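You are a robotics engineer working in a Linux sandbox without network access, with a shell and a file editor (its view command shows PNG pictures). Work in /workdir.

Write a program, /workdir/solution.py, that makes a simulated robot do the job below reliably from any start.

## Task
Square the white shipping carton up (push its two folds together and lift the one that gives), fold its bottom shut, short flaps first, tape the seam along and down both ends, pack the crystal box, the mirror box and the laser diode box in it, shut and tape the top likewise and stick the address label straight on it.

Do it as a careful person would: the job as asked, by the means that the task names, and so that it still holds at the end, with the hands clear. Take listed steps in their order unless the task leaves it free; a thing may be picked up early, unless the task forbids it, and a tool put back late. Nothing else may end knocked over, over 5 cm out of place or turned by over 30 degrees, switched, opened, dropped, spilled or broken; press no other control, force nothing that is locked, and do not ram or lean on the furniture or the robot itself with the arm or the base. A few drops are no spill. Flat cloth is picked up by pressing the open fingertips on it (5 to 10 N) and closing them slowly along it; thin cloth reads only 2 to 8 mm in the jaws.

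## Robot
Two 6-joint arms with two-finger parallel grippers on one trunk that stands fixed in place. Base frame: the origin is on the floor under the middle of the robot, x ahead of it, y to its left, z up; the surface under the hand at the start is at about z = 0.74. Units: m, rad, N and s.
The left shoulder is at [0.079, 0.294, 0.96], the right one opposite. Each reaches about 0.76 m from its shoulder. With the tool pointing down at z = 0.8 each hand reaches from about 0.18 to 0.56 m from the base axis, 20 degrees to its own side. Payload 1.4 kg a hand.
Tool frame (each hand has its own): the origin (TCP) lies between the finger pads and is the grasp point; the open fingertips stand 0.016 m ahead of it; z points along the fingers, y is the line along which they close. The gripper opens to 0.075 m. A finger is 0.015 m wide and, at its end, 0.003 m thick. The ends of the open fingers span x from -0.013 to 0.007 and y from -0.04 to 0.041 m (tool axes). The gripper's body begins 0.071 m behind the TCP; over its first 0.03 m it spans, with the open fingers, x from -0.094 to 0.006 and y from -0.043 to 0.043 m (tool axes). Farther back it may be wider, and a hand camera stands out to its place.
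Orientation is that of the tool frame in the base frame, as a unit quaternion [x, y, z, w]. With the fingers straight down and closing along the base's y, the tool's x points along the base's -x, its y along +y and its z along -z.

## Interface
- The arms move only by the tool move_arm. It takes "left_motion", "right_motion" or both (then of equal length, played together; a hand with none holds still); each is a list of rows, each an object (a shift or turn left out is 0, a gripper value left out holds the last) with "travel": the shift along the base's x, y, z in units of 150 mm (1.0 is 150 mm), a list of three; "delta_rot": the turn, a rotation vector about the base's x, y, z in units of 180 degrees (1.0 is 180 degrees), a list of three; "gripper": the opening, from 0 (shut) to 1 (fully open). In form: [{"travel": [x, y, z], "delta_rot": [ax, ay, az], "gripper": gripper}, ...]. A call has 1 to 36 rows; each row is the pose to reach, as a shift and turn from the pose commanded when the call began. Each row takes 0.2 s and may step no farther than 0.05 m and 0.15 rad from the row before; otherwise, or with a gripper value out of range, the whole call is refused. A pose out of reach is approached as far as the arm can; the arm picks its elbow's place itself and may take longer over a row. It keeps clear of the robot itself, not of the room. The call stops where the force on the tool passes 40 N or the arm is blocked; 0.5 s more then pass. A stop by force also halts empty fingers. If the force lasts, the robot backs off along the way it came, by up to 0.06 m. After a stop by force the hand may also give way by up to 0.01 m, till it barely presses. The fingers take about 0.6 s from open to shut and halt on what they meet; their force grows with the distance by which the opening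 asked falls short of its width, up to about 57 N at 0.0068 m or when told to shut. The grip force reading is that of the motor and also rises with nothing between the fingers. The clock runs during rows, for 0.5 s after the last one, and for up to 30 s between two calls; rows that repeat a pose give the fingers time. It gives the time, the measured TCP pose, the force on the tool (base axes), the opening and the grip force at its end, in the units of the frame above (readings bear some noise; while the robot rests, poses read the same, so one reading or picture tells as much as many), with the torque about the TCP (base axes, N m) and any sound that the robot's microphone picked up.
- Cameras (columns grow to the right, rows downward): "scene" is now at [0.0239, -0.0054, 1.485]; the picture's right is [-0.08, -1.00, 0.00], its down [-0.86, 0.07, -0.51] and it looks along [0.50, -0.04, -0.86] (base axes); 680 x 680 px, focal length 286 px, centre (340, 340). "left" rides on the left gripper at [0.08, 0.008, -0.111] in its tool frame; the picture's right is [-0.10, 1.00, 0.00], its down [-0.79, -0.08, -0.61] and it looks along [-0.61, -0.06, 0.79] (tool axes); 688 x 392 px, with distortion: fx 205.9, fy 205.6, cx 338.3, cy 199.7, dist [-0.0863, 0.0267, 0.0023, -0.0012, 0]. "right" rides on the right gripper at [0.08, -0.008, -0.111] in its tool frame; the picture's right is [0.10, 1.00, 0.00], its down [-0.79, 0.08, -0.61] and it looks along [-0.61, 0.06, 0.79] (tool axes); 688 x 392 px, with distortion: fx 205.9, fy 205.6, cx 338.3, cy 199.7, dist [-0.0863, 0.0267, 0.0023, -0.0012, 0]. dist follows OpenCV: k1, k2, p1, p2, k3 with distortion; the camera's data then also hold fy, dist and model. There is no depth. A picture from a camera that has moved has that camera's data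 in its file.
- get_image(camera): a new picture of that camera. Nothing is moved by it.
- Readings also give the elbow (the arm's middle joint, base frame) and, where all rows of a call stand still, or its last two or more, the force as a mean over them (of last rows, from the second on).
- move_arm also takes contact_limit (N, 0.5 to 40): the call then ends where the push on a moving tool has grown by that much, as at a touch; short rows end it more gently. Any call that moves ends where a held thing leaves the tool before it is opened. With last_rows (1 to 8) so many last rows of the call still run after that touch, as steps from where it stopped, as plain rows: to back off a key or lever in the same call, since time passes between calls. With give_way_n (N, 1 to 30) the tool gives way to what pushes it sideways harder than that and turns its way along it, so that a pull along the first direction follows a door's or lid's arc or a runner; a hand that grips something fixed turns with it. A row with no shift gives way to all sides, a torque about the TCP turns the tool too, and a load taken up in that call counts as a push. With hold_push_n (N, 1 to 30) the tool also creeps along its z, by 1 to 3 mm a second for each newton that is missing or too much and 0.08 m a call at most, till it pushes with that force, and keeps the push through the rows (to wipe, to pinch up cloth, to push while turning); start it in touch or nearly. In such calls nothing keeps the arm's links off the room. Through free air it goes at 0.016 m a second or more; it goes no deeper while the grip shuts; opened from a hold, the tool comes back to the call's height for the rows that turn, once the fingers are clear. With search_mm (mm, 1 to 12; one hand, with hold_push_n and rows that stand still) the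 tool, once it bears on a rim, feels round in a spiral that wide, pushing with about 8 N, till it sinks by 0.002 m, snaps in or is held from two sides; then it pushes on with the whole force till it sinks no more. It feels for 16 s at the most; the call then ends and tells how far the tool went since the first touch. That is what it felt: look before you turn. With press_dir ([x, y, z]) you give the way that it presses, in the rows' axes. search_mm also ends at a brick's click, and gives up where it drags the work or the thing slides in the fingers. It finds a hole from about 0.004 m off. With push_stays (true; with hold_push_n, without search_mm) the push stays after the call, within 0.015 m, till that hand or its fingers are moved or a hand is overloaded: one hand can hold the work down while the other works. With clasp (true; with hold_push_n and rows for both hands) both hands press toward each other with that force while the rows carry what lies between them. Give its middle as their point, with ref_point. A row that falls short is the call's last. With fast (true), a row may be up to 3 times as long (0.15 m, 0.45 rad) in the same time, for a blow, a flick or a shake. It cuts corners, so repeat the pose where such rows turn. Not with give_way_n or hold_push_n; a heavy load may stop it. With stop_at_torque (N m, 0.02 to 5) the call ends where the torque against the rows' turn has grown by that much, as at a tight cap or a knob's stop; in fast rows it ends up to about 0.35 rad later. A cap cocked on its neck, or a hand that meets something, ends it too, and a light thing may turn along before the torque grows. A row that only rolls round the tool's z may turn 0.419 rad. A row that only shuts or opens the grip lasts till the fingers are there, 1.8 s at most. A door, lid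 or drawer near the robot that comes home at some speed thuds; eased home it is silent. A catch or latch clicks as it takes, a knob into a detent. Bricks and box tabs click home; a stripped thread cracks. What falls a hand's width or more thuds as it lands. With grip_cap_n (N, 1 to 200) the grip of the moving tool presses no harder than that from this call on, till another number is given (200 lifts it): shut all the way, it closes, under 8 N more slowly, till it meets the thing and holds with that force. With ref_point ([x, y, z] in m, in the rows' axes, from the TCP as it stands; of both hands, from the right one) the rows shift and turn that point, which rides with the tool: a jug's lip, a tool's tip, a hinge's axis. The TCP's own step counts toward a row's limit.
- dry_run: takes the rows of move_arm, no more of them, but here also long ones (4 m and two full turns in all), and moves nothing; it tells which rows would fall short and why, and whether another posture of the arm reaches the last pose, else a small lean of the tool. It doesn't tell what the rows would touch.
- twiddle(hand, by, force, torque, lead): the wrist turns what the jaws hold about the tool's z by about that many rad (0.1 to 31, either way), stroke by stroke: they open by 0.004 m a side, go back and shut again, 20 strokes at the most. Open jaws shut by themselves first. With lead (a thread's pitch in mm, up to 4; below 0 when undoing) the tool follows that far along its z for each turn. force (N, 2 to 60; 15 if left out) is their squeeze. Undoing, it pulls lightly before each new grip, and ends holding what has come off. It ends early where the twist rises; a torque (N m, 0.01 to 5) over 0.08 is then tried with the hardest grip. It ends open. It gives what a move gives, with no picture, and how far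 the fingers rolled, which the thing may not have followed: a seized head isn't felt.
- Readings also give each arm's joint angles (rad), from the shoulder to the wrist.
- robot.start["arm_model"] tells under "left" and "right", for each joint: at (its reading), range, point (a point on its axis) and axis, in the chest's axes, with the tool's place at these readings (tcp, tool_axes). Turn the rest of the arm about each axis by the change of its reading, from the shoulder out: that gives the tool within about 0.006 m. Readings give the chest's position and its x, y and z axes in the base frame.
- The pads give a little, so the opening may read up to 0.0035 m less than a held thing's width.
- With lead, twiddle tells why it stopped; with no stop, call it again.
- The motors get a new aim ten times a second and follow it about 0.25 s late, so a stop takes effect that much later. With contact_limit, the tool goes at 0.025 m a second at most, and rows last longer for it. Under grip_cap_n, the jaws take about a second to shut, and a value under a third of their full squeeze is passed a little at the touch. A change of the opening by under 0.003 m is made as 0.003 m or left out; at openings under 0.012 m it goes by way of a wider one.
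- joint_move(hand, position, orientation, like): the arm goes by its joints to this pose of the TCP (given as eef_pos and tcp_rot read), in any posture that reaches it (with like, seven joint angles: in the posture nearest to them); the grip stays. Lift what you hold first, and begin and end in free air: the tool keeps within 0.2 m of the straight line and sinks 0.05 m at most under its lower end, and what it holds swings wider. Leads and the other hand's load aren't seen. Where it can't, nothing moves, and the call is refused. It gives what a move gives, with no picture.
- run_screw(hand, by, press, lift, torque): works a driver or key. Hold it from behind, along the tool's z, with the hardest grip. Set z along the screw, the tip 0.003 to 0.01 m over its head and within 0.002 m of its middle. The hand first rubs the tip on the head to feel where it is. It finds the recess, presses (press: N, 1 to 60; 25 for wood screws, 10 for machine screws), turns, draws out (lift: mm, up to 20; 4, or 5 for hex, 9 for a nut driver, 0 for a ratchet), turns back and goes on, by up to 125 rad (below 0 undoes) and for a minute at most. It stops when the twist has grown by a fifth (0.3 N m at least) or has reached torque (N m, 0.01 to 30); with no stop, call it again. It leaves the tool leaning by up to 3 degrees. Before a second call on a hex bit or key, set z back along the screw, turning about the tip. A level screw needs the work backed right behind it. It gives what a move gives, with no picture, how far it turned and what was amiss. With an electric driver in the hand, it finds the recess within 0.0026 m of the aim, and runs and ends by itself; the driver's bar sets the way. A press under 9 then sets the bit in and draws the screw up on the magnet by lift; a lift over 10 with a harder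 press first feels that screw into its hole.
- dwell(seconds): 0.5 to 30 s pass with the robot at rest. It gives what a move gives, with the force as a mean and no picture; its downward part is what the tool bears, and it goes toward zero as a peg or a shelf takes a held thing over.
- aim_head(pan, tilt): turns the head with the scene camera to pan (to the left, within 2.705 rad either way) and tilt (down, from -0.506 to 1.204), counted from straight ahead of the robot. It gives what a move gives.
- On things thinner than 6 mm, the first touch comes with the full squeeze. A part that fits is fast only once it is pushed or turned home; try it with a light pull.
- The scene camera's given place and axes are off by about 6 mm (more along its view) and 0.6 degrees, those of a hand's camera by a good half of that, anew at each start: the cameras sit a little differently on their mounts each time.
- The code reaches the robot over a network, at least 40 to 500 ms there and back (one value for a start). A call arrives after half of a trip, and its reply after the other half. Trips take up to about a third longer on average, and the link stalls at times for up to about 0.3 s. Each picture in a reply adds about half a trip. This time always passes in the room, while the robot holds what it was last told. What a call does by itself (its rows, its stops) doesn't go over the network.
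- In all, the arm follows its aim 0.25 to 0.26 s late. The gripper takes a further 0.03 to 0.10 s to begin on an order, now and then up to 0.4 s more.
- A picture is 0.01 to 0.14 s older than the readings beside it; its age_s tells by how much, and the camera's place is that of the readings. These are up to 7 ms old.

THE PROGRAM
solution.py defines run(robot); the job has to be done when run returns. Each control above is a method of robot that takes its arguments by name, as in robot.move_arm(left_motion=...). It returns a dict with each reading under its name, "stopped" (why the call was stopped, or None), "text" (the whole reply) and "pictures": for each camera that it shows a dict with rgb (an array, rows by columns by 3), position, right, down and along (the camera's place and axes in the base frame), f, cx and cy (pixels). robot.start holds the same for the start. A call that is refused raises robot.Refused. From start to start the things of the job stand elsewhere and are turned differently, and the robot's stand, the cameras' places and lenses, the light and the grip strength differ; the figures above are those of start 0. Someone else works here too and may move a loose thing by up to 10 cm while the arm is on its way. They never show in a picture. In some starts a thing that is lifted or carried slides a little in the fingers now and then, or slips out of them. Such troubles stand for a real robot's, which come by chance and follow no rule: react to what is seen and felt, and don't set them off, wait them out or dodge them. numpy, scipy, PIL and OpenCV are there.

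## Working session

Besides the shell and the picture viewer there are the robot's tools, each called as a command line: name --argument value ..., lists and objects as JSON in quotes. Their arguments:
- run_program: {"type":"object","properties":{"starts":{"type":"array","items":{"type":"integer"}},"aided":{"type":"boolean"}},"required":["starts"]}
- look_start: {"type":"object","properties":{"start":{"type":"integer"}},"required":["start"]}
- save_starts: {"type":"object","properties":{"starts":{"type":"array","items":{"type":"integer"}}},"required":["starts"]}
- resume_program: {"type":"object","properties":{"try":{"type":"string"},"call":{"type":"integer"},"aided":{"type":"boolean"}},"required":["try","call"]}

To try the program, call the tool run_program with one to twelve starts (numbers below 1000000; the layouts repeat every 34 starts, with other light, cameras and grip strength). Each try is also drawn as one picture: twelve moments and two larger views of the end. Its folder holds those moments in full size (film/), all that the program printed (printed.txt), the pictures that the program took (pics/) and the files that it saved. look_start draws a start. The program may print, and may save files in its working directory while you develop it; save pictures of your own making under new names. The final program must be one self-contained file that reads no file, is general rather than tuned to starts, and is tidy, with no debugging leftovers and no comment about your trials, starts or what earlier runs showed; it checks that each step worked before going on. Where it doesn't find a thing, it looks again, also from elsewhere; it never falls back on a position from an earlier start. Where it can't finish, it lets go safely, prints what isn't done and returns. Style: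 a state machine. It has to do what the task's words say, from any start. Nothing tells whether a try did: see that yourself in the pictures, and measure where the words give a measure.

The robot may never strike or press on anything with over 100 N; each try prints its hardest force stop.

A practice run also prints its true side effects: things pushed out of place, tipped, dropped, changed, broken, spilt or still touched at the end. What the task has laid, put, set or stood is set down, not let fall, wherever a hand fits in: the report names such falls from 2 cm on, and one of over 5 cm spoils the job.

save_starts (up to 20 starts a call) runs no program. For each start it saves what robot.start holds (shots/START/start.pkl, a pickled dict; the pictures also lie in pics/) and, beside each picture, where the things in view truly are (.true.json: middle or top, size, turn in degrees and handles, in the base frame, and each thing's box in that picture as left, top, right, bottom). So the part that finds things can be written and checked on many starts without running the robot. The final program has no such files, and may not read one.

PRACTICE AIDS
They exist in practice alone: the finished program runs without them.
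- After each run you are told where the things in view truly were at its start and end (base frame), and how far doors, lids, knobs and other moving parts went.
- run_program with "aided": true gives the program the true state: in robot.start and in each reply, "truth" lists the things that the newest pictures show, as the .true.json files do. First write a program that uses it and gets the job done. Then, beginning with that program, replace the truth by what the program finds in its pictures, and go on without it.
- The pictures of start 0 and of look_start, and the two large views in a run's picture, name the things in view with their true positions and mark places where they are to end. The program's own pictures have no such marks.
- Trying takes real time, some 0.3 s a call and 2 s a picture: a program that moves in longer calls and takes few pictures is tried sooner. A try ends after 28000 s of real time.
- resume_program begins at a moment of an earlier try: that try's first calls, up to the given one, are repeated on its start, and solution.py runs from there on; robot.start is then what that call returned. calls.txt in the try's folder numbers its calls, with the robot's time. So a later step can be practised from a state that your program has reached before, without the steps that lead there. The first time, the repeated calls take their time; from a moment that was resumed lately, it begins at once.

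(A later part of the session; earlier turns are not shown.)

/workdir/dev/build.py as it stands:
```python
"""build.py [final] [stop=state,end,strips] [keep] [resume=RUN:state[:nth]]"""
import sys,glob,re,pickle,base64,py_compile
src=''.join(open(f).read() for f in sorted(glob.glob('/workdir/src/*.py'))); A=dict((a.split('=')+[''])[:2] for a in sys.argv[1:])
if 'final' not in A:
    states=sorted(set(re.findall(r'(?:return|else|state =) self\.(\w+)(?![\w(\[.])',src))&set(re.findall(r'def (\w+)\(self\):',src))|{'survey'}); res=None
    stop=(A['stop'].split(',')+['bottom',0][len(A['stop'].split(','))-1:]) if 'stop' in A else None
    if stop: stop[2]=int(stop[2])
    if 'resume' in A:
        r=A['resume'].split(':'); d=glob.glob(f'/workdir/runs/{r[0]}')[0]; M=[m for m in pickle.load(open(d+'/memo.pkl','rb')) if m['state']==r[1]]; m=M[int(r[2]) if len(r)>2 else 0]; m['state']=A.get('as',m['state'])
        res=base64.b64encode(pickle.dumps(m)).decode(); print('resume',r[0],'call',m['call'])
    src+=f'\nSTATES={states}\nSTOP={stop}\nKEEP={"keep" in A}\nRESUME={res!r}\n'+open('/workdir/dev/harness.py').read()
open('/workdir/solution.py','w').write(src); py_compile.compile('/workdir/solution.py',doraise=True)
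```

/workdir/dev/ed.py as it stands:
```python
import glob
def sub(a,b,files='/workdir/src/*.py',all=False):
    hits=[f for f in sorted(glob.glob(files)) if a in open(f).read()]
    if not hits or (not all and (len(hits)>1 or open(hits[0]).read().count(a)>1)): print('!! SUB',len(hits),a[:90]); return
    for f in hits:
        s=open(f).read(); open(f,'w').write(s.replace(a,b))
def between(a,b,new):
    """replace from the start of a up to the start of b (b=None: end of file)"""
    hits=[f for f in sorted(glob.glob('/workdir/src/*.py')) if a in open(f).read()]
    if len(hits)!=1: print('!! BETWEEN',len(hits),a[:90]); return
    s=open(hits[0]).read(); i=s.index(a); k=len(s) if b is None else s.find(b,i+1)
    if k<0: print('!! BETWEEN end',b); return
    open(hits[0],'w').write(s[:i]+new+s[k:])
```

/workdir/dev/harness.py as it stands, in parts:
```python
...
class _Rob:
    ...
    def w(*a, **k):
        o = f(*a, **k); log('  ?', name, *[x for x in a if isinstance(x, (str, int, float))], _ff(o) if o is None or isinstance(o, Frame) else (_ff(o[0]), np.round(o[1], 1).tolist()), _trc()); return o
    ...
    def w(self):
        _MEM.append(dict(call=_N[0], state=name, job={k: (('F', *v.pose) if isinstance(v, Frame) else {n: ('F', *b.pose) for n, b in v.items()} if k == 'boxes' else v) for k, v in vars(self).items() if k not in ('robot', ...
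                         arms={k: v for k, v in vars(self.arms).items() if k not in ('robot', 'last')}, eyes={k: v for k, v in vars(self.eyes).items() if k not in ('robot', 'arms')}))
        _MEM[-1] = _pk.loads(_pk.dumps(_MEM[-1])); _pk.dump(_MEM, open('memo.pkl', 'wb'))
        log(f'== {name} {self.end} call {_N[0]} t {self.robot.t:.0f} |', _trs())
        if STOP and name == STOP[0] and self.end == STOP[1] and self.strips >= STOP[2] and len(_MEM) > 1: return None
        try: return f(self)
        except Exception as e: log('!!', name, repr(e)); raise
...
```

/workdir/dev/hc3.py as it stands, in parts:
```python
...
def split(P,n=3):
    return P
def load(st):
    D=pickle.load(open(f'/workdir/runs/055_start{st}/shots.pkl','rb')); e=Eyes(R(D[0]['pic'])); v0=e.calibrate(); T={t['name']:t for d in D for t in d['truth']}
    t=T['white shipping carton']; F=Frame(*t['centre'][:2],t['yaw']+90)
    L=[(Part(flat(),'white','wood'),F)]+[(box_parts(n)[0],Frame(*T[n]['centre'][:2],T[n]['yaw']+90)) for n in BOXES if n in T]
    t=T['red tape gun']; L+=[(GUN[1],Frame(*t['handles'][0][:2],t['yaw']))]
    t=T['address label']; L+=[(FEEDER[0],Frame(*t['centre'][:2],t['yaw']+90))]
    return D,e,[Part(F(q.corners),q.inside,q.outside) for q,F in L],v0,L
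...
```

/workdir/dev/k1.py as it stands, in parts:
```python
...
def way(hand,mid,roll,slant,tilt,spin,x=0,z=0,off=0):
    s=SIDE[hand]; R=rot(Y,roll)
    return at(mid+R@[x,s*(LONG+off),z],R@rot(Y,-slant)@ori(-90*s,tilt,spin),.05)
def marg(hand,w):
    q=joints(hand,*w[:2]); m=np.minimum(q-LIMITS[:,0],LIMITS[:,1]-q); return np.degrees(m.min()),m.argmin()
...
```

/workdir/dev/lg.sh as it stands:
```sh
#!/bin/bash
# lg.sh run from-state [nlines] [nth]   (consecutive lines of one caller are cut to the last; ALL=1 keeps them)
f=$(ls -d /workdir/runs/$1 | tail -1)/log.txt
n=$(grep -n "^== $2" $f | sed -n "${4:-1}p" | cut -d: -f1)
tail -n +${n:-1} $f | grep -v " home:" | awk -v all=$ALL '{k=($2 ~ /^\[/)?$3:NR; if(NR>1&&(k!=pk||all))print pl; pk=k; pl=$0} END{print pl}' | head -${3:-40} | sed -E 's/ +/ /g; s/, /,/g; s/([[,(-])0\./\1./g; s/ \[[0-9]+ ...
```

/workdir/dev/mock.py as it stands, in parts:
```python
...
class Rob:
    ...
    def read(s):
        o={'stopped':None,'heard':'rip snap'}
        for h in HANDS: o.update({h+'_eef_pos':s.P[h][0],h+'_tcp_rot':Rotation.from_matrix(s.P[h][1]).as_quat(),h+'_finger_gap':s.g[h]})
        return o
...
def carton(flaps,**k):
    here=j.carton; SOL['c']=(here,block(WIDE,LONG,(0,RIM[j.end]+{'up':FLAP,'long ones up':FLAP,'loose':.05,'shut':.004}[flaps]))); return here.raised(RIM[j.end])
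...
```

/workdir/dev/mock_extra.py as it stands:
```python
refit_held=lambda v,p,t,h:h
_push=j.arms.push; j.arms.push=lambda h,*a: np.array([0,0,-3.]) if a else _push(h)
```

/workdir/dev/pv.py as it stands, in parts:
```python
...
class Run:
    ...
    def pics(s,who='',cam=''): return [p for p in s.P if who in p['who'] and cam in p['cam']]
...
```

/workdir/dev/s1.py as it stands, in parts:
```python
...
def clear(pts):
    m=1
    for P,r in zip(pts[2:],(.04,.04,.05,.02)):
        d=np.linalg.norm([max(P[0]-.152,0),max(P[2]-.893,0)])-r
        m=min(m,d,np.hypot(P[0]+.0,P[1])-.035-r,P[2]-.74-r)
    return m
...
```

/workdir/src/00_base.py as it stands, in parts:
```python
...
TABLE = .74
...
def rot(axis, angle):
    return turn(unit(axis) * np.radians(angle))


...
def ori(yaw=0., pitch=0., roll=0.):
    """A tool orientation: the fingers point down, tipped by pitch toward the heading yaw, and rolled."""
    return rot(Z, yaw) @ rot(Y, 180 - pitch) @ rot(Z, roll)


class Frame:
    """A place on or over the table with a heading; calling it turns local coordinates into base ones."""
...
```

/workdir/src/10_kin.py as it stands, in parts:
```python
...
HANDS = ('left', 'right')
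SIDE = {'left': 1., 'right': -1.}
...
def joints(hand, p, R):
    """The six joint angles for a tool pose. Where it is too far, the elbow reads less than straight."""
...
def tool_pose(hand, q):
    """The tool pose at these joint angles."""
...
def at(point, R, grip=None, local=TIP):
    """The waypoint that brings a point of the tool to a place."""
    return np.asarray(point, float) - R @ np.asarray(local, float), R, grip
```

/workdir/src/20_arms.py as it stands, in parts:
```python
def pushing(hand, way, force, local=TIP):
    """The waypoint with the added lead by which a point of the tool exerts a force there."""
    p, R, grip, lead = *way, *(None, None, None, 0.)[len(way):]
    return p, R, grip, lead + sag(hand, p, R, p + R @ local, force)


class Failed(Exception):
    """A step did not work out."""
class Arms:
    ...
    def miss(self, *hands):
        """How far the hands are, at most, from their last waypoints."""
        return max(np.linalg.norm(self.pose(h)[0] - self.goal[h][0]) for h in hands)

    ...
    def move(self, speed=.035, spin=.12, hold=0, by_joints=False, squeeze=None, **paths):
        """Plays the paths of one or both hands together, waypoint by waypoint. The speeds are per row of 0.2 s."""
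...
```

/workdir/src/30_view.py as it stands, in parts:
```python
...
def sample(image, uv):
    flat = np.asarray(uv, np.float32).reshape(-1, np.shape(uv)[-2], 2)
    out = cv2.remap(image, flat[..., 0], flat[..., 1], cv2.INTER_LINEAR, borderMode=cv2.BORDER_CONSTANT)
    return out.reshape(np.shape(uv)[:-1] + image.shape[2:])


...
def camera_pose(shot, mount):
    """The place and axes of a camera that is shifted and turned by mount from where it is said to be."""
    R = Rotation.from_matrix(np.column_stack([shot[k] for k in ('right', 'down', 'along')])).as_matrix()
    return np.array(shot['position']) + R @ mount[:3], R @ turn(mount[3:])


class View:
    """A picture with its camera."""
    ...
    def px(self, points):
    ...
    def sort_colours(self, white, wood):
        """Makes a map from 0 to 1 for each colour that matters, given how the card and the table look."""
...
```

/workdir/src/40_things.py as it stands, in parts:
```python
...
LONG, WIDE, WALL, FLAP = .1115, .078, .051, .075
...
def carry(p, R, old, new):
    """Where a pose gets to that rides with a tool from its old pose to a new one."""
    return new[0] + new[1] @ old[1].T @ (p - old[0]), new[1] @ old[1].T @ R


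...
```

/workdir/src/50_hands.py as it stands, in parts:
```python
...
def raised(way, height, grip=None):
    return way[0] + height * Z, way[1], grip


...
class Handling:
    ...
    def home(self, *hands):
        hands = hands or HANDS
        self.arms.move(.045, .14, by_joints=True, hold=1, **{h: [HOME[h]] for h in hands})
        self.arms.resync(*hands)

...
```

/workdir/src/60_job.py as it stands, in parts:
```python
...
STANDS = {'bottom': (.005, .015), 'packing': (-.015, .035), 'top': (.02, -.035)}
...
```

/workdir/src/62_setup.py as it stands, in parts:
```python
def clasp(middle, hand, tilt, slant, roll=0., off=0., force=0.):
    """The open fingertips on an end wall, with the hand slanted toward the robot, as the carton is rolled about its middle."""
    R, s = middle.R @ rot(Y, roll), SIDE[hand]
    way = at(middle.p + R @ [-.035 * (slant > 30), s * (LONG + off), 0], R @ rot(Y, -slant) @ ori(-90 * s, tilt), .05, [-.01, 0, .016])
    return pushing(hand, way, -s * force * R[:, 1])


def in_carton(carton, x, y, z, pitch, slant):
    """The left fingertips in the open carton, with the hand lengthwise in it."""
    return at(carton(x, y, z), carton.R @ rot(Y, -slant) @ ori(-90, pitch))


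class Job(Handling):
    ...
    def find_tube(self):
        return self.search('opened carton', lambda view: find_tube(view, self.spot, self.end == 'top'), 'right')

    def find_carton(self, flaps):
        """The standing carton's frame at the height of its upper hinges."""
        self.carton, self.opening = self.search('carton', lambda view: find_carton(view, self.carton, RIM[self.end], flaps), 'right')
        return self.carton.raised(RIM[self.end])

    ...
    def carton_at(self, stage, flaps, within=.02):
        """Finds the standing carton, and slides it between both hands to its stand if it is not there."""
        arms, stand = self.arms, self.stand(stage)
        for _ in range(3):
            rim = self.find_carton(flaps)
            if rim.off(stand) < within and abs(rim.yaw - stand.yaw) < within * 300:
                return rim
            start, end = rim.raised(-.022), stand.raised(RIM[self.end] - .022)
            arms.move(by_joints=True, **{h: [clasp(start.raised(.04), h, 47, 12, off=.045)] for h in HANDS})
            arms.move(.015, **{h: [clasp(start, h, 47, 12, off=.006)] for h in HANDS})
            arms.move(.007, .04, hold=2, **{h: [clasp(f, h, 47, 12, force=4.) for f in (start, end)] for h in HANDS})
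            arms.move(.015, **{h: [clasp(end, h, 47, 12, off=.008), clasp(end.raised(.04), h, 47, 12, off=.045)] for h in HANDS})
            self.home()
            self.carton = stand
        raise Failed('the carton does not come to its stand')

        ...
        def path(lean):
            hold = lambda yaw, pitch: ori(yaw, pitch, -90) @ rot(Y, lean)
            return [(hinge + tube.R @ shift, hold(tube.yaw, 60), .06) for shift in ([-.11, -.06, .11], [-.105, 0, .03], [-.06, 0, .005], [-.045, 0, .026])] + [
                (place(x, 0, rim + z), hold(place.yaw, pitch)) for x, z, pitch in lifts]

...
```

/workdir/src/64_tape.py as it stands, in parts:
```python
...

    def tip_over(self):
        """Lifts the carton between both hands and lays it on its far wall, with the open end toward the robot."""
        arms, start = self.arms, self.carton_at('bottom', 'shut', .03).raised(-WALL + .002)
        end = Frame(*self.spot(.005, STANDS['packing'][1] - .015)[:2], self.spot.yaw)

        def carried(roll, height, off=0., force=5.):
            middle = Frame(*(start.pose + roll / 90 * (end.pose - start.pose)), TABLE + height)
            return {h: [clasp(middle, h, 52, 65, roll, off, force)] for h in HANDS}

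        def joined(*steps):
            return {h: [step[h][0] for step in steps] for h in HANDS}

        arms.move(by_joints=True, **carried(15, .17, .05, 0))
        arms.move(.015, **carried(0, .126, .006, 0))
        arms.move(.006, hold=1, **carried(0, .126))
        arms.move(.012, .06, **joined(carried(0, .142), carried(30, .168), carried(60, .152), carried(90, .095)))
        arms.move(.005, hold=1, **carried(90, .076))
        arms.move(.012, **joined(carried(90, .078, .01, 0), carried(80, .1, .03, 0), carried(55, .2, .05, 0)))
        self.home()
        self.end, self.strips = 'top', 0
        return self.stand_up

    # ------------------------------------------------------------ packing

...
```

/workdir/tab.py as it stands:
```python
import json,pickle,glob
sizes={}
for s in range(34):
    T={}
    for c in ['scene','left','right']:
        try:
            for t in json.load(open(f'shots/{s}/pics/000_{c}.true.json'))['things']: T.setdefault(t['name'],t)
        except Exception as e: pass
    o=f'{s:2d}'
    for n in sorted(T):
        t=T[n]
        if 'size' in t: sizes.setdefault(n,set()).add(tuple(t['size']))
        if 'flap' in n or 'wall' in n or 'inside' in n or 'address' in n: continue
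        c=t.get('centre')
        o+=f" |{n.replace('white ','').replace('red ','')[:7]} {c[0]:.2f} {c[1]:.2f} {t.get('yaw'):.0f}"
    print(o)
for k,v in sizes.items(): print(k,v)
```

```bash
cd /workdir; python3 - <<'EOF'
src=open('dev/k1.py').read().split("print('tip over')")[0]
exec(src)
BODY=np.array([[x,y,z] for x,z,w in ((-.094,-.071,.043),(-.094,-.11,.043),(.095,-.1,.02),(.095,-.13,.02),(.006,-.055,.052)) for y in (w,-w)])
for cx0,cy0,cx,cy in ((.415,-.09,.415,-.07),(.40,-.11,.415,-.07),(.435,-.11,.415,-.07),(.40,-.07,.415,-.07)):
 for hand,spin in (('left',0),('right',180)):
  for x,z,tilt in ((-.035,.005,70),):
    row=[]
    for slant in (42,46,50,55,60,65,70,75):
        W=[way(hand,np.array([cx0+(cx-cx0)*r/90,cy0+(cy-cy0)*r/90,.74+h]),r,slant,tilt,spin,x,z,off) for r,h,off in ((0,.14,.02),(0,.126,0),(30,.168,0),(60,.152,0),(90,.076,0),(90,.08,.02))]
        ms=[marg(hand,w) for w in W]; i=int(np.argmin([m[0] for m in ms])); m=ms[i]
        low=min((w[0]+BODY@w[1].T)[:,2].min() for w in W)-.74
        row.append(f'{m[0]:3.0f}/{m[1]}@{i} {low*1e3:.0f}|')
    print(cx0,cy0,hand,' '.join(row))
EOF
python3 tab.py | head -40 | cut -c1-200
```

```text
0.415 -0.09 left  11/4@4 63|  12/4@4 61|  13/4@4 60|  13/3@1 59|   7/3@1 58|   0/3@1 58|  -6/3@1 58| -13/3@1 58|
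0.415 -0.09 right -11/3@5 40|  -8/3@5 39|  -6/3@5 38|  -2/3@5 38|   1/3@5 39|   5/3@5 40|   5/4@0 41|   3/4@0 43|
0.4 -0.11 left  11/4@4 63|  12/4@4 61|  13/4@4 60|  11/3@1 59|   5/3@1 58|  -2/3@1 58|  -8/3@1 58| -14/3@1 58|
0.4 -0.11 right -11/3@5 40|  -8/3@5 39|  -6/3@5 38|  -2/3@5 38|   1/3@5 39|   5/3@5 40|   5/4@1 41|   3/4@1 43|
0.435 -0.11 left  11/4@4 63|  12/4@4 61|  13/4@4 60|  14/4@5 59|  11/3@1 58|   5/3@1 58|  -1/3@1 58|  -7/3@1 58|
0.435 -0.11 right -11/3@5 40|  -8/3@5 39|  -6/3@5 38|  -2/3@5 38|   1/3@5 39|   5/3@5 40|   5/4@1 41|   3/4@1 43|
0.4 -0.07 left  11/4@4 63|  12/4@4 61|  13/4@4 60|  11/3@1 59|   3/3@1 58|  -4/3@1 58| -11/3@1 58| -18/3@1 58|
0.4 -0.07 right -11/3@5 40|  -8/3@5 39|  -6/3@5 38|  -2/3@5 38|   1/3@5 39|   5/3@5 40|   5/4@0 41|   4/4@0 43|
 0 |crystal 0.47 0.18 37 |label f 0.61 0.14 -89 |laser d 0.33 0.14 22 |mirror  0.45 0.09 26 |shippin 0.44 -0.12 -103
 1 |crystal 0.32 0.25 158 |label f 0.61 0.10 -108 |laser d 0.31 0.02 83 |mirror  0.47 0.15 129 |tape gu 0.47 -0.45 19 |shippin 0.48 -0.11 -76
 2 |crystal 0.49 0.11 2 |label f 0.59 -0.12 -139 |laser d 0.35 -0.09 -66 |leaflet 0.45 -0.64 -136 |mirror  0.48 -0.05 -175
 3 |crystal 0.42 0.20 -83 |laser d 0.47 0.29 -76 |mirror  0.51 0.11 -53
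 4 |crystal 0.37 0.12 -167 |label f 0.55 0.13 -103 |laser d 0.46 0.25 -8 |mirror  0.28 -0.00 -119
 5 |crystal 0.31 0.12 116 |label f 0.53 0.17 -90 |laser d 0.38 0.33 46 |mirror  0.42 0.13 -150 |shippin 0.41 -0.04 -90
 6 |crystal 0.38 0.24 105 |label f 0.60 0.16 -103 |laser d 0.31 0.13 -134 |mirror  0.39 0.12 -168 |shippin 0.49 -0.07 -97
 7 |crystal 0.40 0.22 116 |label f 0.63 0.11 -88 |laser d 0.51 0.28 -29 |mirror  0.42 0.33 -42 |tape gu 0.48 -0.47 33 |shippin 0.38 -0.10 -75
 8 |crystal 0.42 0.29 -51 |label f 0.58 0.12 -83 |laser d 0.36 0.19 -13 |mirror  0.34 0.07 -61 |shippin 0.45 -0.09 -88
 9 |crystal 0.35 0.26 -124 |label f 0.47 0.23 -89 |laser d 0.26 0.19 9 |leaflet 0.70 -0.01 -98 |mirror  0.54 0.34 -179 |shippin 0.32 0.01 -84
10 |crystal 0.46 0.28 -68 |label f 0.61 0.18 -65 |laser d 0.36 0.20 -74 |mirror  0.45 0.17 85 |shippin 0.45 -0.04 -84
11 |crystal 0.37 0.24 -42 |label f 0.68 0.13 -120 |laser d 0.40 0.08 -15 |mirror  0.53 0.13 144 |tape gu 0.50 -0.46 24 |shippin 0.45 -0.10 -61
12 |crystal 0.44 0.26 11 |label f 0.60 0.15 -72 |laser d 0.44 0.13 172 |mirror  0.35 0.08 -89 |tape gu 0.47 -0.48 24
13 |crystal 0.40 0.21 -114 |label f 0.62 0.12 -111 |laser d 0.34 0.06 -13 |mirror  0.48 0.13 23
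14 |crystal 0.29 0.22 78 |label f 0.56 0.15 -97 |laser d 0.23 0.04 -24 |mirror  0.38 0.07 -153 |tape gu 0.42 -0.45 5 |shippin 0.35 -0.10 -78
15 |crystal 0.38 0.18 -33 |label f 0.44 0.32 -95 |laser d 0.23 0.19 171 |mirror  0.25 0.40 21 |tape gu 0.34 -0.36 -10 |shippin 0.31 -0.03 -68
16 |crystal 0.36 -0.05 149 |label f 0.62 0.17 -90 |laser d 0.44 0.24 61 |mirror  0.46 0.10 -125
17 |crystal 0.45 0.23 172 |label f 0.65 0.21 -103 |laser d 0.37 0.33 4 |mirror  0.36 0.20 110 |shippin 0.45 0.01 -61
18 |crystal 0.50 0.32 172 |label f 0.53 0.16 -91 |laser d 0.35 0.20 -171 |mirror  0.41 0.10 162 |shippin 0.45 -0.11 16
19 |crystal 0.38 0.08 -38 |label f 0.65 0.10 -90 |laser d 0.48 0.21 -70 |mirror  0.51 0.04 -86 |tape gu 0.54 -0.45 17
20 |crystal 0.32 0.21 171 |label f 0.60 0.12 -105 |laser d 0.46 0.20 42 |mirror  0.37 0.12 -10 |shippin 0.41 -0.11 -88
21 |crystal 0.46 0.38 -109 |label f 0.47 0.21 -92 |laser d 0.24 0.26 -59 |leaflet 0.68 -0.01 -92 |mirror  0.35 0.24 -78 |shippin 0.34 -0.02 -62
22 |crystal 0.34 0.06 5 |label f 0.57 0.24 -89 |laser d 0.40 0.18 -122 |mirror  0.47 0.06 162
23 |crystal 0.35 0.32 160 |label f 0.56 0.26 -91 |laser d 0.28 0.20 -55 |leaflet 0.68 -0.06 -87 |mirror  0.44 0.24 -12 |shippin 0.40 -0.00 -113
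24 |crystal 0.34 0.31 72 |label f 0.52 0.17 -76 |laser d 0.23 0.18 152 |mirror  0.39 0.20 -175 |shippin 0.32 0.00 -69
25 |crystal 0.40 0.15 -160 |label f 0.71 0.10 -83 |laser d 0.50 0.27 18 |mirror  0.55 0.17 -31
26 |crystal 0.47 0.25 133 |label f 0.61 0.08 -111 |laser d 0.33 0.06 -135 |mirror  0.31 0.16 -72 |tape gu 0.51 -0.51 -13 |shippin 0.43 -0.15 -80
27 |crystal 0.45 0.30 -175 |label f 0.61 0.12 -94 |laser d 0.40 0.11 3 |mirror  0.32 0.20 174
28 |crystal 0.42 0.22 -127 |label f 0.70 0.12 -98 |laser d 0.42 0.09 -60 |mirror  0.56 0.13 83
29 |crystal 0.40 0.27 -15 |label f 0.63 0.08 -97 |laser d 0.39 0.07 -96 |mirror  0.52 0.24 -128 |tape gu 0.46 -0.41 -9 |shippin 0.39 -0.16 -10
30 |crystal 0.41 0.22 -165 |label f 0.63 0.09 -103 |laser d 0.43 0.10 -30 |mirror  0.33 0.18 -108 |tape gu 0.45 -0.48 4 |shippin 0.46 -0.09 -83
31 |crystal 0.36 0.35 121 |label f 0.45 0.21 -77 |laser d 0.27 0.23 53 |mirror  0.58 0.30 22 |tape gu 0.39 -0.36 5 |shippin 0.37 -0.02 -74
32 |crystal 0.41 0.09 -82 |label f 0.59 0.13 -126 |laser d 0.32 0.11 7 |mirror  0.45 0.20 65
33 |crystal 0.47 -0.04 -64 |laser d 0.55 0.16 34 |leaflet 0.54 -0.51 -135 |mirror  0.41 0.02 141 |tape gu 0.17 -0.48 -16
address label {(0.076, 0.114, 0.0)}
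crystal box {(0.04, 0.085, 0.035)}
label feeder {(0.12, 0.118, 0.075)}
laser diode box {(0.045, 0.065, 0.03)}
mirror box {(0.05, 0.05, 0.035)}
white shipping carton {(0.22, 0.101, 0.004)}
```

```bash
cd /workdir; rm src/68_exp.py; python3 - <<'EOF'
import sys; sys.path.insert(0,'dev')
from ed import *
between('def clasp(middle', 'def in_carton', '''def clasp(middle, hand, off=0., force=0.):
    """The open fingertips on an end wall of the standing carton."""
    way = at(middle(0, SIDE[hand] * (LONG + off)), middle.R @ rot(Y, -12) @ ori(-90 * SIDE[hand], 47), .05, [-.01, 0, .016])
    return pushing(hand, way, -SIDE[hand] * force * middle.R[:, 1])


def rolled_clasp(middle, hand, roll, off, force):
    """The pads' ends on an end wall, steep enough to grip, as the carton is rolled about its middle."""
    R, s, (slant, spin, corner) = middle.R @ rot(Y, roll), SIDE[hand], {'left': (50, 0, -.008), 'right': (67, 180, .007)}[hand]
    way = at(middle.p + R @ [-.04, s * (LONG + off), .004], R @ rot(Y, -slant) @ ori(-90 * s, 72, spin), .05, [corner, 0, .016])
    return pushing(hand, way, -s * force * R[:, 1])


''')
sub('clasp(start.raised(.04), h, 47, 12, off=.045)','clasp(start.raised(.04), h, .045)')
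sub('clasp(start, h, 47, 12, off=.006)','clasp(start, h, .006)')
sub('clasp(f, h, 47, 12, force=4.)','clasp(f, h, force=5.)')
sub('[clasp(end, h, 47, 12, off=.008), clasp(end.raised(.04), h, 47, 12, off=.045)]','[clasp(end, h, .008), clasp(end.raised(.04), h, .045)]')
between('    def tip_over(self):', '    # ------------------------------------------------------------ packing', '''    def tip_over(self):
        """Lifts the carton between both hands and lays it on its far wall, with the open end toward the robot."""
        arms, start = self.arms, self.carton_at('bottom', 'shut', .025)
        end = Frame(*self.spot(.005, STANDS['packing'][1] - .005)[:2], self.spot.yaw)

        def carried(*steps):
            return {h: [rolled_clasp(Frame(*(start.pose + roll / 90 * (end.pose - start.pose)), TABLE + height), h, roll, off, force)
                        for roll, height, off, force in steps] for h in HANDS}

        arms.move(by_joints=True, **carried((20, .19, .03, 0)))
        arms.move(.015, **carried((0, .126, .018, 0), (0, .126, .005, 0)))
        arms.move(.006, hold=1, **carried((0, .126, 0, 7)))
        arms.move(.012, .06, **carried((0, .138, 0, 7), (15, .154, 0, 7), (30, .16, 0, 7), (45, .156, 0, 7), (60, .143, 0, 7)))
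        if arms.miss(*HANDS) > .018:
            raise Failed('the carton has slipped from between the hands')
        arms.move(.012, .06, **carried((75, .12, 0, 7), (90, .088, 0, 7)))
        arms.move(.005, hold=1, **carried((90, .077, 0, 7)))
        arms.move(.012, **carried((90, .079, .01, 0), (80, .11, .025, 0), (55, .2, .035, 0)))
        self.home()
        self.end, self.strips = 'top', 0
        return self.stand_up

''')
EOF
ALL=1 python3 dev/mock.py tip_over; python3 dev/build.py keep resume=083_start20:tip_over stop=fold_short_flaps,top,0
```

```text
margin, carton(min,end), table, feeder
tip_over:1385 l[15,39,39,99,67] r[12,24,24,99,99] 
tip_over:1386 l[14,4,4,74,-1] r[5,5,5,55,99]ya+ 
tip_over:1387 l[14,0,0,74,4] r[5,0,0,55,99]ya+ 
tip_over:1388 l[18,0,19,86,16] r[5,-15,-15,67,99]ya+ 
tip_over:1391 l[11,20,29,67,-3]ya- r[8,-29,-29,44,99]pi+ 
tip_over:1392 l[11,29,29,56,-10]ya- r[8,-29,-29,33,99]pi+ 
tip_over:1393 l[11,39,70,58,-10]ya- r[0,-19,40,35,99]pi+ 
home:777 l[10,83,99,99,99]pi+ r[2,48,99,99,99]pi+ 
resume 083_start20 call 289
```

resume_program --try "083_start20" --call 289 --aided true

```text
start 20: the program ran to its end; ended at 789 s after 88 calls; force stops 0; side effects: crystal box was let fall 3 cm into its place; picture: runs/089_start20/film.png
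truly, at the start (base frame, m): white shipping carton middle [0.41, -0.111, 0.742], turned -88.0 degrees; crystal box middle [0.315, 0.209, 0.757], turned 171.0 degrees; white shipping carton inside top [0.365, -0.113, 0.818], turned -88.0 degrees; mirror box middle [0.371, 0.118, 0.757], turned -10.0 degrees; laser diode box middle [0.462, 0.199, 0.755], turned 42.0 degrees; address label middle [0.578, 0.125, 0.815], turned -105.0 degrees; white shipping carton front bottom flap middle [0.321, -0.114, 0.742], turned to 0.0 degrees (shut 90.0, open 0.0); white shipping carton left bottom flap middle [0.324, -0.079, 0.748], turned to 0.0 degrees (shut 90.0, open 0.0); white shipping carton back bottom flap middle [0.326, -0.264, 0.751], turned to 0.0 degrees (shut 90.0, open 0.0); white shipping carton left wall middle [0.409, -0.076, 0.748], turned to 2.0 degrees (shut 90.0, open 0.0); white shipping carton back wall middle [0.415, -0.261, 0.751], turned to 178.0 degrees (shut 90.0, open 0.0); white shipping carton left top flap middle [0.493, -0.073, 0.748], turned to 0.0 degrees (shut 90.0, open 0.0); white shipping carton front top flap middle [0.498, -0.108, 0.742], turned to 0.0 degrees (shut 90.0, open 0.0); white shipping carton back top flap middle [0.503, -0.258, 0.751], turned to 0.0 degrees (shut 90.0, open 0.0); label feeder middle [0.604, 0.119, 0.777], turned -105.0 degrees
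truly, at the end (base frame, m): white shipping carton middle [0.323, -0.071, 0.792], turned 90.0 degrees; crystal box middle [0.438, -0.009, 0.765], turned 1.0 degrees; white shipping carton inside top [0.4, -0.071, 0.748], turned 90.0 degrees; mirror box middle [0.392, -0.135, 0.765], turned 2.0 degrees; laser diode box middle [0.377, -0.058, 0.761], turned 1.0 degrees; address label middle [0.578, 0.125, 0.815], turned -105.0 degrees; red tape gun middle [0.373, -0.553, 0.769], turned -112.0 degrees; white shipping carton right top flap middle [0.4, 0.041, 0.877], turned to -0.5 degrees (shut 90.0, open 0.0); white shipping carton left top flap middle [0.4, -0.184, 0.877], turned to -0.8 degrees (shut 90.0, open 0.0); white shipping carton right wall middle [0.4, 0.04, 0.792], turned to 90.3 degrees (shut 90.0, open 0.0); white shipping carton front top flap middle [0.324, -0.071, 0.881], turned to 1.2 degrees (shut 90.0, open 0.0); white shipping carton left wall middle [0.4, -0.183, 0.792], turned to 90.3 degrees (shut 90.0, open 0.0); white shipping carton right bottom flap middle [0.4, 0.002, 0.746], turned to 89.8 degrees (shut 90.0, open 0.0)
truly, parts that move: white shipping carton front bottom flap turns from 90 (shut) to 0 (open) degrees: 0 at the start, 0 to 90.1 on the way, 90 at the end; white shipping carton left bottom flap turns from 90 (shut) to 0 (open) degrees: 0 at the start, 0 to 90 on the way, 89.8 at the end; white shipping carton back bottom flap turns from 90 (shut) to 0 (open) degrees: 0 at the start, 0 to 90.3 on the way, 90.1 at the end; white shipping carton left wall turns from 90 (shut) to 0 (open) degrees: 2 at the start, 2 to 90.3 on the way, 90.3 at the end; white shipping carton back wall turns from 90 (shut) to 0 (open) degrees: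 178 at the start, 89.7 to 178 on the way, 89.7 at the end; white shipping carton left top flap turns from 90 (shut) to 0 (open) degrees: 0 at the start, -0.8 to 2.4 on the way, -0.8 at the end; white shipping carton front top flap turns from 90 (shut) to 0 (open) degrees: 0 at the start, 0 to 1.4 on the way, 1.2 at the end; white shipping carton back top flap turns from 90 (shut) to 0 (open) degrees: 0 at the start, -20.9 to 10.8 on the way, 1.1 at the end
Done.
```

```bash
cd /workdir; ALL=1 dev/lg.sh '089*' tip_over 75 | sed 's/ w90 bab=90 leb=90 rib=90 frb=90//'
```

```text
== tip_over bottom call 289 t 582 | 
 ? find_carton 0.175 shut ('(.415,-.101,-2.9)',90.3) T(.416,-.102,177.0)
 291 :1385 l e[1,1,1] F[0,-1,-1] g50 r e[-1,-2,0] F[1,2,0] g50 m12 | C[.492,-.106,.866] y87 t90
 292 :1386 l e[-1,1,2] F[2,-3,-1] g50 m19 r e[0,-1,-3] F[0,1,0] g50 m5 | C[.492,-.106,.866] y87 t90
 293 :1387 l e[-4,-3,6] F[1,-8,-1] g50 m18 r e[-1,0,-2] F[1,8,1] g50 m5 | C[.494,-.105,.867] y87 t90 rz0.868
 294 :1388 l e[-1,-2,2] F[0,-6,0] g50 m17 r e[0,-1,3] F[1,8,-1] g50 m19 | C[.451,-.081,.808] y89 t31 rz0.877
 295 :1391 l e[0,-2,2] F[0,-6,0] g50 m9 r e[2,-1,4] F[0,7,-1] g50 m9 | C[.412,-.072,.745] y89 t2 rz0.823
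 296 :1392 l e[2,-1,8] F[0,-7,-1] g50 m9 r e[4,-1,11] F[1,8,-2] g50 m11 | C[.411,-.074,.742] y89 rz0.819
 297 :1393 l e[0,1,0] F[0,0,0] g50 m15 r e[0,2,-3] F[-1,-1,1] g50 m3 | C[.41,-.074,.742] y89 rz0.819
== stand_up top call 298 t 610 | C[.41,-.074,.742] y89 rz0.819
 ? find_tube True ('(.408,-.077,-1.1)',91.2) T(.410,-.074,179.0)
 300 :1145 r e[0,0,0] F[-1,0,1] g60 | C[.41,-.074,.742] y89 rz0.819
 301 :1146 r e[1,1,2] F[0,0,0] g60 | C[.41,-.074,.742] y89 rz0.819
 302 :1147 r e[4,3,12] F[1,0,-2] g3 | C[.413,-.073,.746] y88 t5 rz0.823 bat=-21
 303 :1148 r e[4,3,2] F[0,0,0] g2 | C[.272,-.066,.788] y90 t68 rz0.817 bat=-5
 304 :1149 r e[-6,4,0] F[1,0,0] g2 | C[.298,-.065,.792] y90 t83 rz0.801 bat=5
 305 :1150 r e[-6,3,9] F[2,0,-4] g2 | C[.31,-.064,.792] y90 t90 bat=11
 306 :1151 r e[-6,3,11] F[2,0,-4] g40 | C[.302,-.065,.792] y90 t90
 307 :1152 r e[1,0,-4] F[-1,0,1] g40 | C[.302,-.065,.792] y90 t90
== pack top call 308 t 637 | C[.302,-.065,.792] y90 t90
 ? find_carton 0.103 up ('(.377,-.066,2.2)',86.8) T(.225,-.065,180.0)
 310 :1072 l e[1,2,2] F[1,-1,-2] g50 r e[0,-2,0] F[0,1,-1] g50 m16 | C[.302,-.065,.792] y90 t90
 311 :1073 l e[-1,1,0] F[1,-1,-1] g50 r e[2,-1,1] F[0,1,-1] g50 | C[.302,-.065,.792] y90 t90
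 312 :1074 l e[-1,-3,5] F[1,-6,-2] g50 r e[-2,4,3] F[1,5,-1] g50 | C[.318,-.068,.792] y90 t90
 313 :1075 l e[-2,0,-3] F[0,1,1] g50 r e[-2,0,-3] F[0,-1,2] g50 m18 | C[.318,-.068,.792] y90 t90
 ? find_carton 0.103 up ('(.394,-.070,2.1)',86.0) T(.241,-.068,180.0)
 ? find_box crystal box (.315,.210,80.7) T(.241,-.068,180.0)
 317 :799 l e[0,0,2] F[0,0,-1] g75 | C[.318,-.068,.792] y90 t90
 318 :800 l e[1,0,1] F[0,0,-1] g75 | C[.318,-.068,.792] y90 t90
 ? refine (.316,.214,81.2) T(.241,-.068,180.0)
 320 :805 l e[1,0,2] F[0,0,-2] g72 | C[.318,-.068,.792] y90 t90
 321 :806 l e[0,0,0] F[0,0,0] g40 | C[.318,-.068,.792] y90 t90
 322 :1408 l e[-4,-1,-3] F[0,1,2] g40 H[27,1,19] gf15 | C[.318,-.068,.792] y90 t90
 ? find_carton 0.103 up ('(.394,-.070,2.1)',86.1) T(.241,-.068,180.0)
 324 :1412 l e[0,4,3] F[0,-1,-1] g40 H[30,-4,14] gf15 | C[.324,-.098,.792] y89 t90 rit=3
 325 :1414 l e[0,1,-1] F[0,0,0] g40 H[29,-1,-7] gf15 | C[.324,-.094,.792] y89 t90
 326 :1415 l e[0,0,0] F[0,0,0] g40 H[29,-1,-7] gf15 | C[.324,-.094,.792] y89 t90
 327 :1415 l e[-1,-2,2] F[0,0,-1] g40 H[27,-3,-7] gf15 | C[.324,-.094,.792] y89 t90
 328 :1415 l e[0,1,8] F[1,0,-3] g40 H[27,-1,-7] gf15 | C[.324,-.094,.792] y89 t90
 329 :1416 l e[-1,4,13] F[1,0,-5] g40 H[27,0,-9] gf15 | C[.324,-.094,.792] y89 t90
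 330 :1421 l e[-1,5,13] F[1,-1,-4] g50 | C[.324,-.094,.792] y89 t90
 331 :1422 l e[-1,0,-3] F[0,0,1] g50 | C[.324,-.094,.792] y89 t90
== pack top call 333 t 696 | C[.324,-.094,.792] y89 t90
 ? find_carton 0.103 up ('(.399,-.097,1.5)',86.8) T(.248,-.093,179.0)
 335 :1072 l e[1,2,1] F[0,-1,-1] g50 r e[1,-1,1] F[0,0,-1] g50 m9 | C[.324,-.094,.792] y89 t90
 336 :1073 l e[-2,2,0] F[1,-1,-1] g50 r e[2,-1,2] F[0,1,-1] g50 | C[.324,-.094,.792] y89 t90
 337 :1074 l e[2,-5,5] F[0,-5,0] g50 r e[2,1,3] F[0,6,-1] g50 | C[.325,-.071,.792] y90 t90
 338 :1075 l e[-2,0,-3] F[-1,1,2] g50 r e[-2,0,-3] F[0,-1,2] g50 m18 | C[.325,-.07,.792] y90 t90
 ? find_carton 0.103 up ('(.400,-.073,1.9)',86.1) T(.248,-.070,180.0)
 ? find_box mirror box (.372,.117,78.9) T(.248,-.070,180.0)
 342 :799 l e[-1,2,0] F[0,0,0] g75 | C[.325,-.07,.792] y90 t90
 343 :800 l e[1,0,3] F[0,0,-1] g75 | C[.325,-.07,.792] y90 t90
 ? refine (.371,.119,79.2) T(.248,-.070,180.0)
 345 :805 l e[1,0,2] F[0,0,-1] g75 | C[.325,-.07,.792] y90 t90
 346 :806 l e[0,0,0] F[0,0,0] g50 | C[.325,-.07,.792] y90 t90
 347 :1408 l e[-2,1,-4] F[0,0,2] g50 H[-5,-3,22] gf10 | C[.325,-.07,.792] y90 t90
 ? find_carton 0.103 up ('(.400,-.073,1.9)',86.1) T(.248,-.070,180.0)
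 349 :1412 l e[-2,2,-3] F[0,0,0] g50 H[-3,-6,19] gf11 | C[.325,-.07,.792] y90 t90
 350 :1414 l e[0,2,-1] F[0,0,0] g50 H[-3,-1,20] gf10 | C[.325,-.07,.792] y90 t90
 351 :1415 l e[0,2,0] F[0,0,0] g50 H[-4,-1,21] gf11 | C[.325,-.07,.792] y90 t90
 352 :1415 l e[-3,1,-5] F[0,0,1] g50 H[-3,-3,21] gf11 | C[.325,-.07,.792] y90 t90
 353 :1415 l e[1,-1,7] F[0,0,-1] g50 H[-5,-2,20] gf10 | C[.325,-.071,.792] y90 t90
 354 :1416 l e[-3,3,0] F[0,0,-2] g50 H[-5,-2,20] gf11 | C[.325,-.071,.792] y90 t90
 355 :1421 l e[-1,1,-1] F[0,0,0] g60 | C[.325,-.071,.792] y90 t90
 356 :1422 l e[-1,-1,-2] F[0,0,1] g60 | C[.325,-.071,.792] y90 t90
== pack top call 358 t 752 | C[.325,-.071,.792] y90 t90
 ? find_carton 0.103 up ('(.400,-.073,2.4)',86.5) T(.248,-.071,180.0)
 ? find_box laser diode box (.462,.199,130.3) T(.248,-.071,180.0)
 361 :799 l e[-3,0,1] F[0,0,-1] g75 | C[.325,-.071,.792] y90 t90
 362 :800 l e[-1,-1,4] F[0,0,-1] g75 | C[.325,-.071,.792] y90 t90
 ? refine (.467,.195,132.8) T(.248,-.071,180.0)
 364 :805 l e[0,-1,4] F[0,0,-1] g75 | C[.325,-.071,.792] y90 t90
 365 :806 l e[0,0,1] F[0,0,-1] g46 | C[.325,-.071,.792] y90 t90
 366 :1408 l e[-2,1,-4] F[0,0,2] g46 H[21,-2,14] gf14 | C[.325,-.071,.792] y90 t90
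 ? find_carton 0.103 up ('(.400,-.073,2.4)',86.6) T(.248,-.071,180.0)
```

```bash
cd /workdir; python3 - <<'EOF'
import pickle,numpy as np,cv2
P=pickle.load(open('runs/089_start20/pics.pkl','rb'))
for i,p in enumerate(P): print(i,p['cam'],p['who'],round(p['t']))
def crop(p): 
    a=np.array(p['pic']['rgb'])
    return cv2.resize(a[200:396,190:534],None,fx=2,fy=2,interpolation=cv2.INTER_CUBIC) if p['cam']=='scene' else a
L=[i for i,p in enumerate(P) if p['cam']=='left' and p['who'].startswith('pack')]
im=np.vstack([np.hstack([crop(P[0]),crop(P[1])]),np.hstack([crop(P[L[1]-1]),crop(P[L[-1]])])])
cv2.imwrite('pics/t.png',im[...,::-1])
EOF
```

```text
0 scene search:782<find_carton:1058 582
1 scene search:782<find_tube:1054 610
2 scene search:782<find_carton:1058 637
3 scene search:782<find_carton:1058 654
4 scene search:782<find_box:959 654
5 left take:801<take_box:971 660
6 scene search:782<find_carton:1058 668
7 left pack:1423 692
8 scene search:782<find_carton:1058 696
9 scene search:782<find_carton:1058 714
10 scene search:782<find_box:959 714
11 left take:801<take_box:971 720
12 scene search:782<find_carton:1058 728
13 left pack:1423 748
14 scene search:782<find_carton:1058 752
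15 scene search:782<find_box:959 752
16 left take:801<take_box:971 757
17 scene search:782<find_carton:1058 765
18 left pack:1423 785
```

View /workdir/pics/t.png

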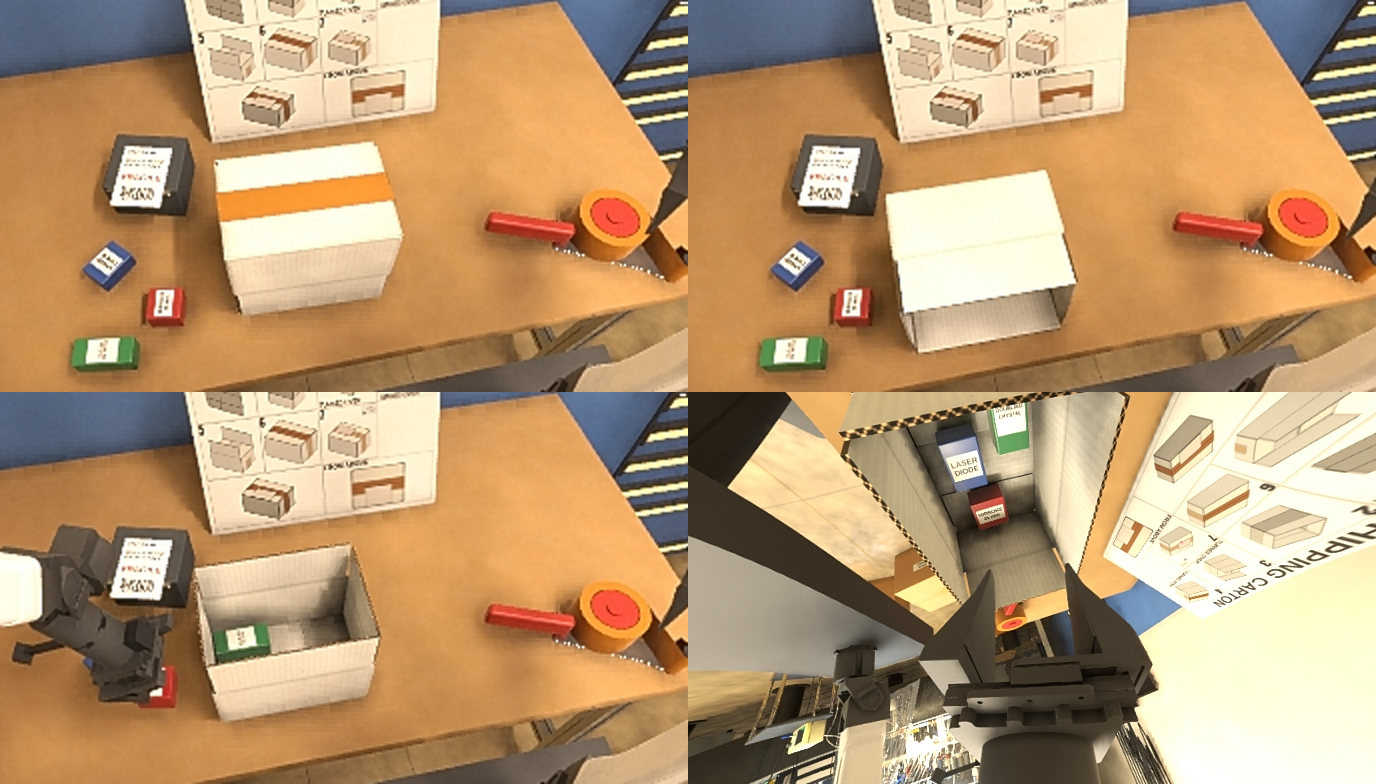

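```bash
cd /workdir; ls runs/*/pics.pkl | tail -22 | xargs ls -la | awk '{print $5,$9}' | tr '\n' ' '; cat > dev/lib.py <<'EOF'
import glob,sys,pickle
exec(''.join(open(f).read() for f in sorted(glob.glob('/workdir/src/[0-5]*.py'))))
log=lambda *a:None
def views(run,cam='scene'):
    d=sorted(glob.glob(f'/workdir/runs/{run}'))[-1]; M=pickle.load(open(d+'/memo.pkl','rb'))[-1]; E=M['eyes']
    for i,p in enumerate(pickle.load(open(d+'/pics.pkl','rb'))):
        if p['cam']!=cam or p['who'].startswith('survey') or '<survey' in p['who']: continue
        P,R=camera_pose(p['pic'],E['mount'][cam])
        if cam!='scene':
            rd=np.array(p['read'][cam+'_eef_pos']),Rotation.from_quat(p['read'][cam+'_tcp_rot']).as_matrix(); e=M['arms']['error'][cam]
            a,b=tool_pose(cam,joints(cam,*rd)+e[:6]); p['tool']=(a+e[6:],b); P,R=carry(P,R,rd,p['tool'])
        yield i,View(p['pic'],P,R).sort_colours(E['white'],E['wood']),p
EOF
cat > dev/post.py <<'EOF'
exec(open('/workdir/dev/lib.py').read())
_fit=fit; S=[]
def fit(*a,**k):
    o=_fit(*a,**k); S.append(o[1]); return o
spot=Frame(.41,-.105,0)
for run in sys.argv[1:]:
  for i,v,p in views(run):
    if 'find_tube' not in p['who'] and 'find_carton' not in p['who']: continue
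    t=p['truth'].get('white shipping carton'); o=f"{run} {i} {p['who'].split('<')[-1][:10]} z{t['centre'][2] if t else ''}"
    top='089' in run
    S.clear(); f=find_tube(v,spot,top); o+=f' tube {max(S[-2:]):.2f}'
    if f:
        g=sample(v.rgb,v.px(f[0](np.array([[x,y,.154] for x in np.linspace(-.11,.04,8) for y in np.linspace(-.09,.09,8)]))))[:,1]; o+=f' {f[1]:.0f} even {np.percentile(g,10)/np.percentile(g,90):.2f}'
    S.clear(); f=find_carton(v,spot,.175,'up' if not top else 'shut'); o+=f' stand {max(S[3:]):.2f} {f and f[1]:.0f}' if f else ' none'
    if top: S.clear(); f=find_carton(v,spot,.103,'up'); o+=f' upright {max(S[3:]):.2f}'
    print(o)
EOF
python3 dev/post.py '089*' '075_start0' '075_start20'
```

```text
1390648 runs/064_start0/pics.pkl 14150847 runs/065_start0/pics.pkl 2783773 runs/066_start0/pics.pkl 1391560 runs/067_start0/pics.pkl 4175665 runs/068_start0/pics.pkl 1391560 runs/069_start0/pics.pkl 1391560 runs/070_start0/pics.pkl 2783773 runs/071_start0/pics.pkl 1391560 runs/072_start0/pics.pkl 2783800 runs/073_start0/pics.pkl 29222733 runs/074_start0/pics.pkl 35368239 runs/074_start20/pics.pkl 51491116 runs/075_start0/pics.pkl 42329685 runs/075_start20/pics.pkl 19951512 runs/077_start20/pics.pkl 4175356 runs/078_start20/pics.pkl 35155028 runs/080_start20/pics.pkl 9398615 runs/081_start20/pics.pkl 21580849 runs/082_start20/pics.pkl 27381917 runs/083_start20/pics.pkl 23316972 runs/084_start20/pics.pkl 22971606 runs/089_start20/pics.pkl 089* 0 find_carto z0.866 tube 0.73 82 even 0.60 stand 0.81 90 upright 0.78
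089* 1 find_tube: z0.742 tube 0.76 91 even 0.99 stand 0.59 89 upright 0.64
089* 2 find_carto z0.792 tube 0.56 81 even 0.43 stand 0.75 88 upright 0.62
089* 3 find_carto z0.792 tube 0.56 84 even 0.43 stand 0.78 88 upright 0.54
089* 6 find_carto z0.792 tube 0.56 84 even 0.43 stand 0.80 88 upright 0.54
089* 8 find_carto z0.792 tube 0.54 84 even 0.37 stand 0.79 88 upright 0.59
089* 9 find_carto z0.792 tube 0.58 84 even 0.40 stand 0.71 88 upright 0.54
089* 12 find_carto z0.792 tube 0.56 85 even 0.40 stand 0.71 88 upright 0.56
089* 14 find_carto z0.792 tube 0.56 83 even 0.41 stand 0.79 88 upright 0.66
089* 17 find_carto z0.792 tube 0.57 83 even 0.40 stand 0.77 87 upright 0.66
075_start0 30 find_tube: z0.742 tube 0.46 86 even 0.99 stand 0.34 87
075_start0 31 find_tube: z0.742 tube 0.45 86 even 0.99 stand 0.33 87
075_start0 32 find_carto z0.866 tube 0.34 stand 0.56 67
075_start0 33 find_carto z0.866 tube 0.42 59 even 0.31 stand 0.45 88
075_start0 34 find_carto z0.866 tube 0.42 59 even 0.31 stand 0.46 88
075_start0 35 find_carto z0.866 tube 0.43 83 even 0.34 stand 0.52 90
075_start0 36 find_carto z0.866 tube 0.37 stand 0.58 88
075_start0 37 find_carto z0.866 tube 0.35 stand 0.57 86
075_start0 38 find_carto z0.762 tube 0.40 85 even 0.60 stand 0.40 85
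075_start0 39 find_carto z0.746 tube 0.43 87 even 0.97 stand 0.40 85
075_start0 40 find_carto z0.746 tube 0.41 81 even 0.54 stand 0.35 84
075_start0 41 find_carto z0.746 tube 0.34 stand 0.38 86
075_start20 26 find_tube: z0.742 tube 0.43 87 even 0.99 stand 0.34 88
075_start20 27 find_tube: z0.742 tube 0.44 87 even 0.99 stand 0.33 88
075_start20 28 find_carto z0.866 tube 0.40 stand 0.37 84
075_start20 29 find_carto z0.866 tube 0.41 93 even 0.62 stand 0.49 76
075_start20 30 find_carto z0.866 tube 0.41 93 even 0.46 stand 0.54 89
075_start20 31 find_carto z0.866 tube 0.43 83 even 0.58 stand 0.55 89
075_start20 32 find_carto z0.866 tube 0.55 88 even 0.26 stand 0.62 88
075_start20 33 find_carto z0.866 tube 0.69 86 even 0.28 stand 0.54 84
075_start20 34 find_carto z0.866 tube 0.45 83 even 0.45 stand 0.52 90
```

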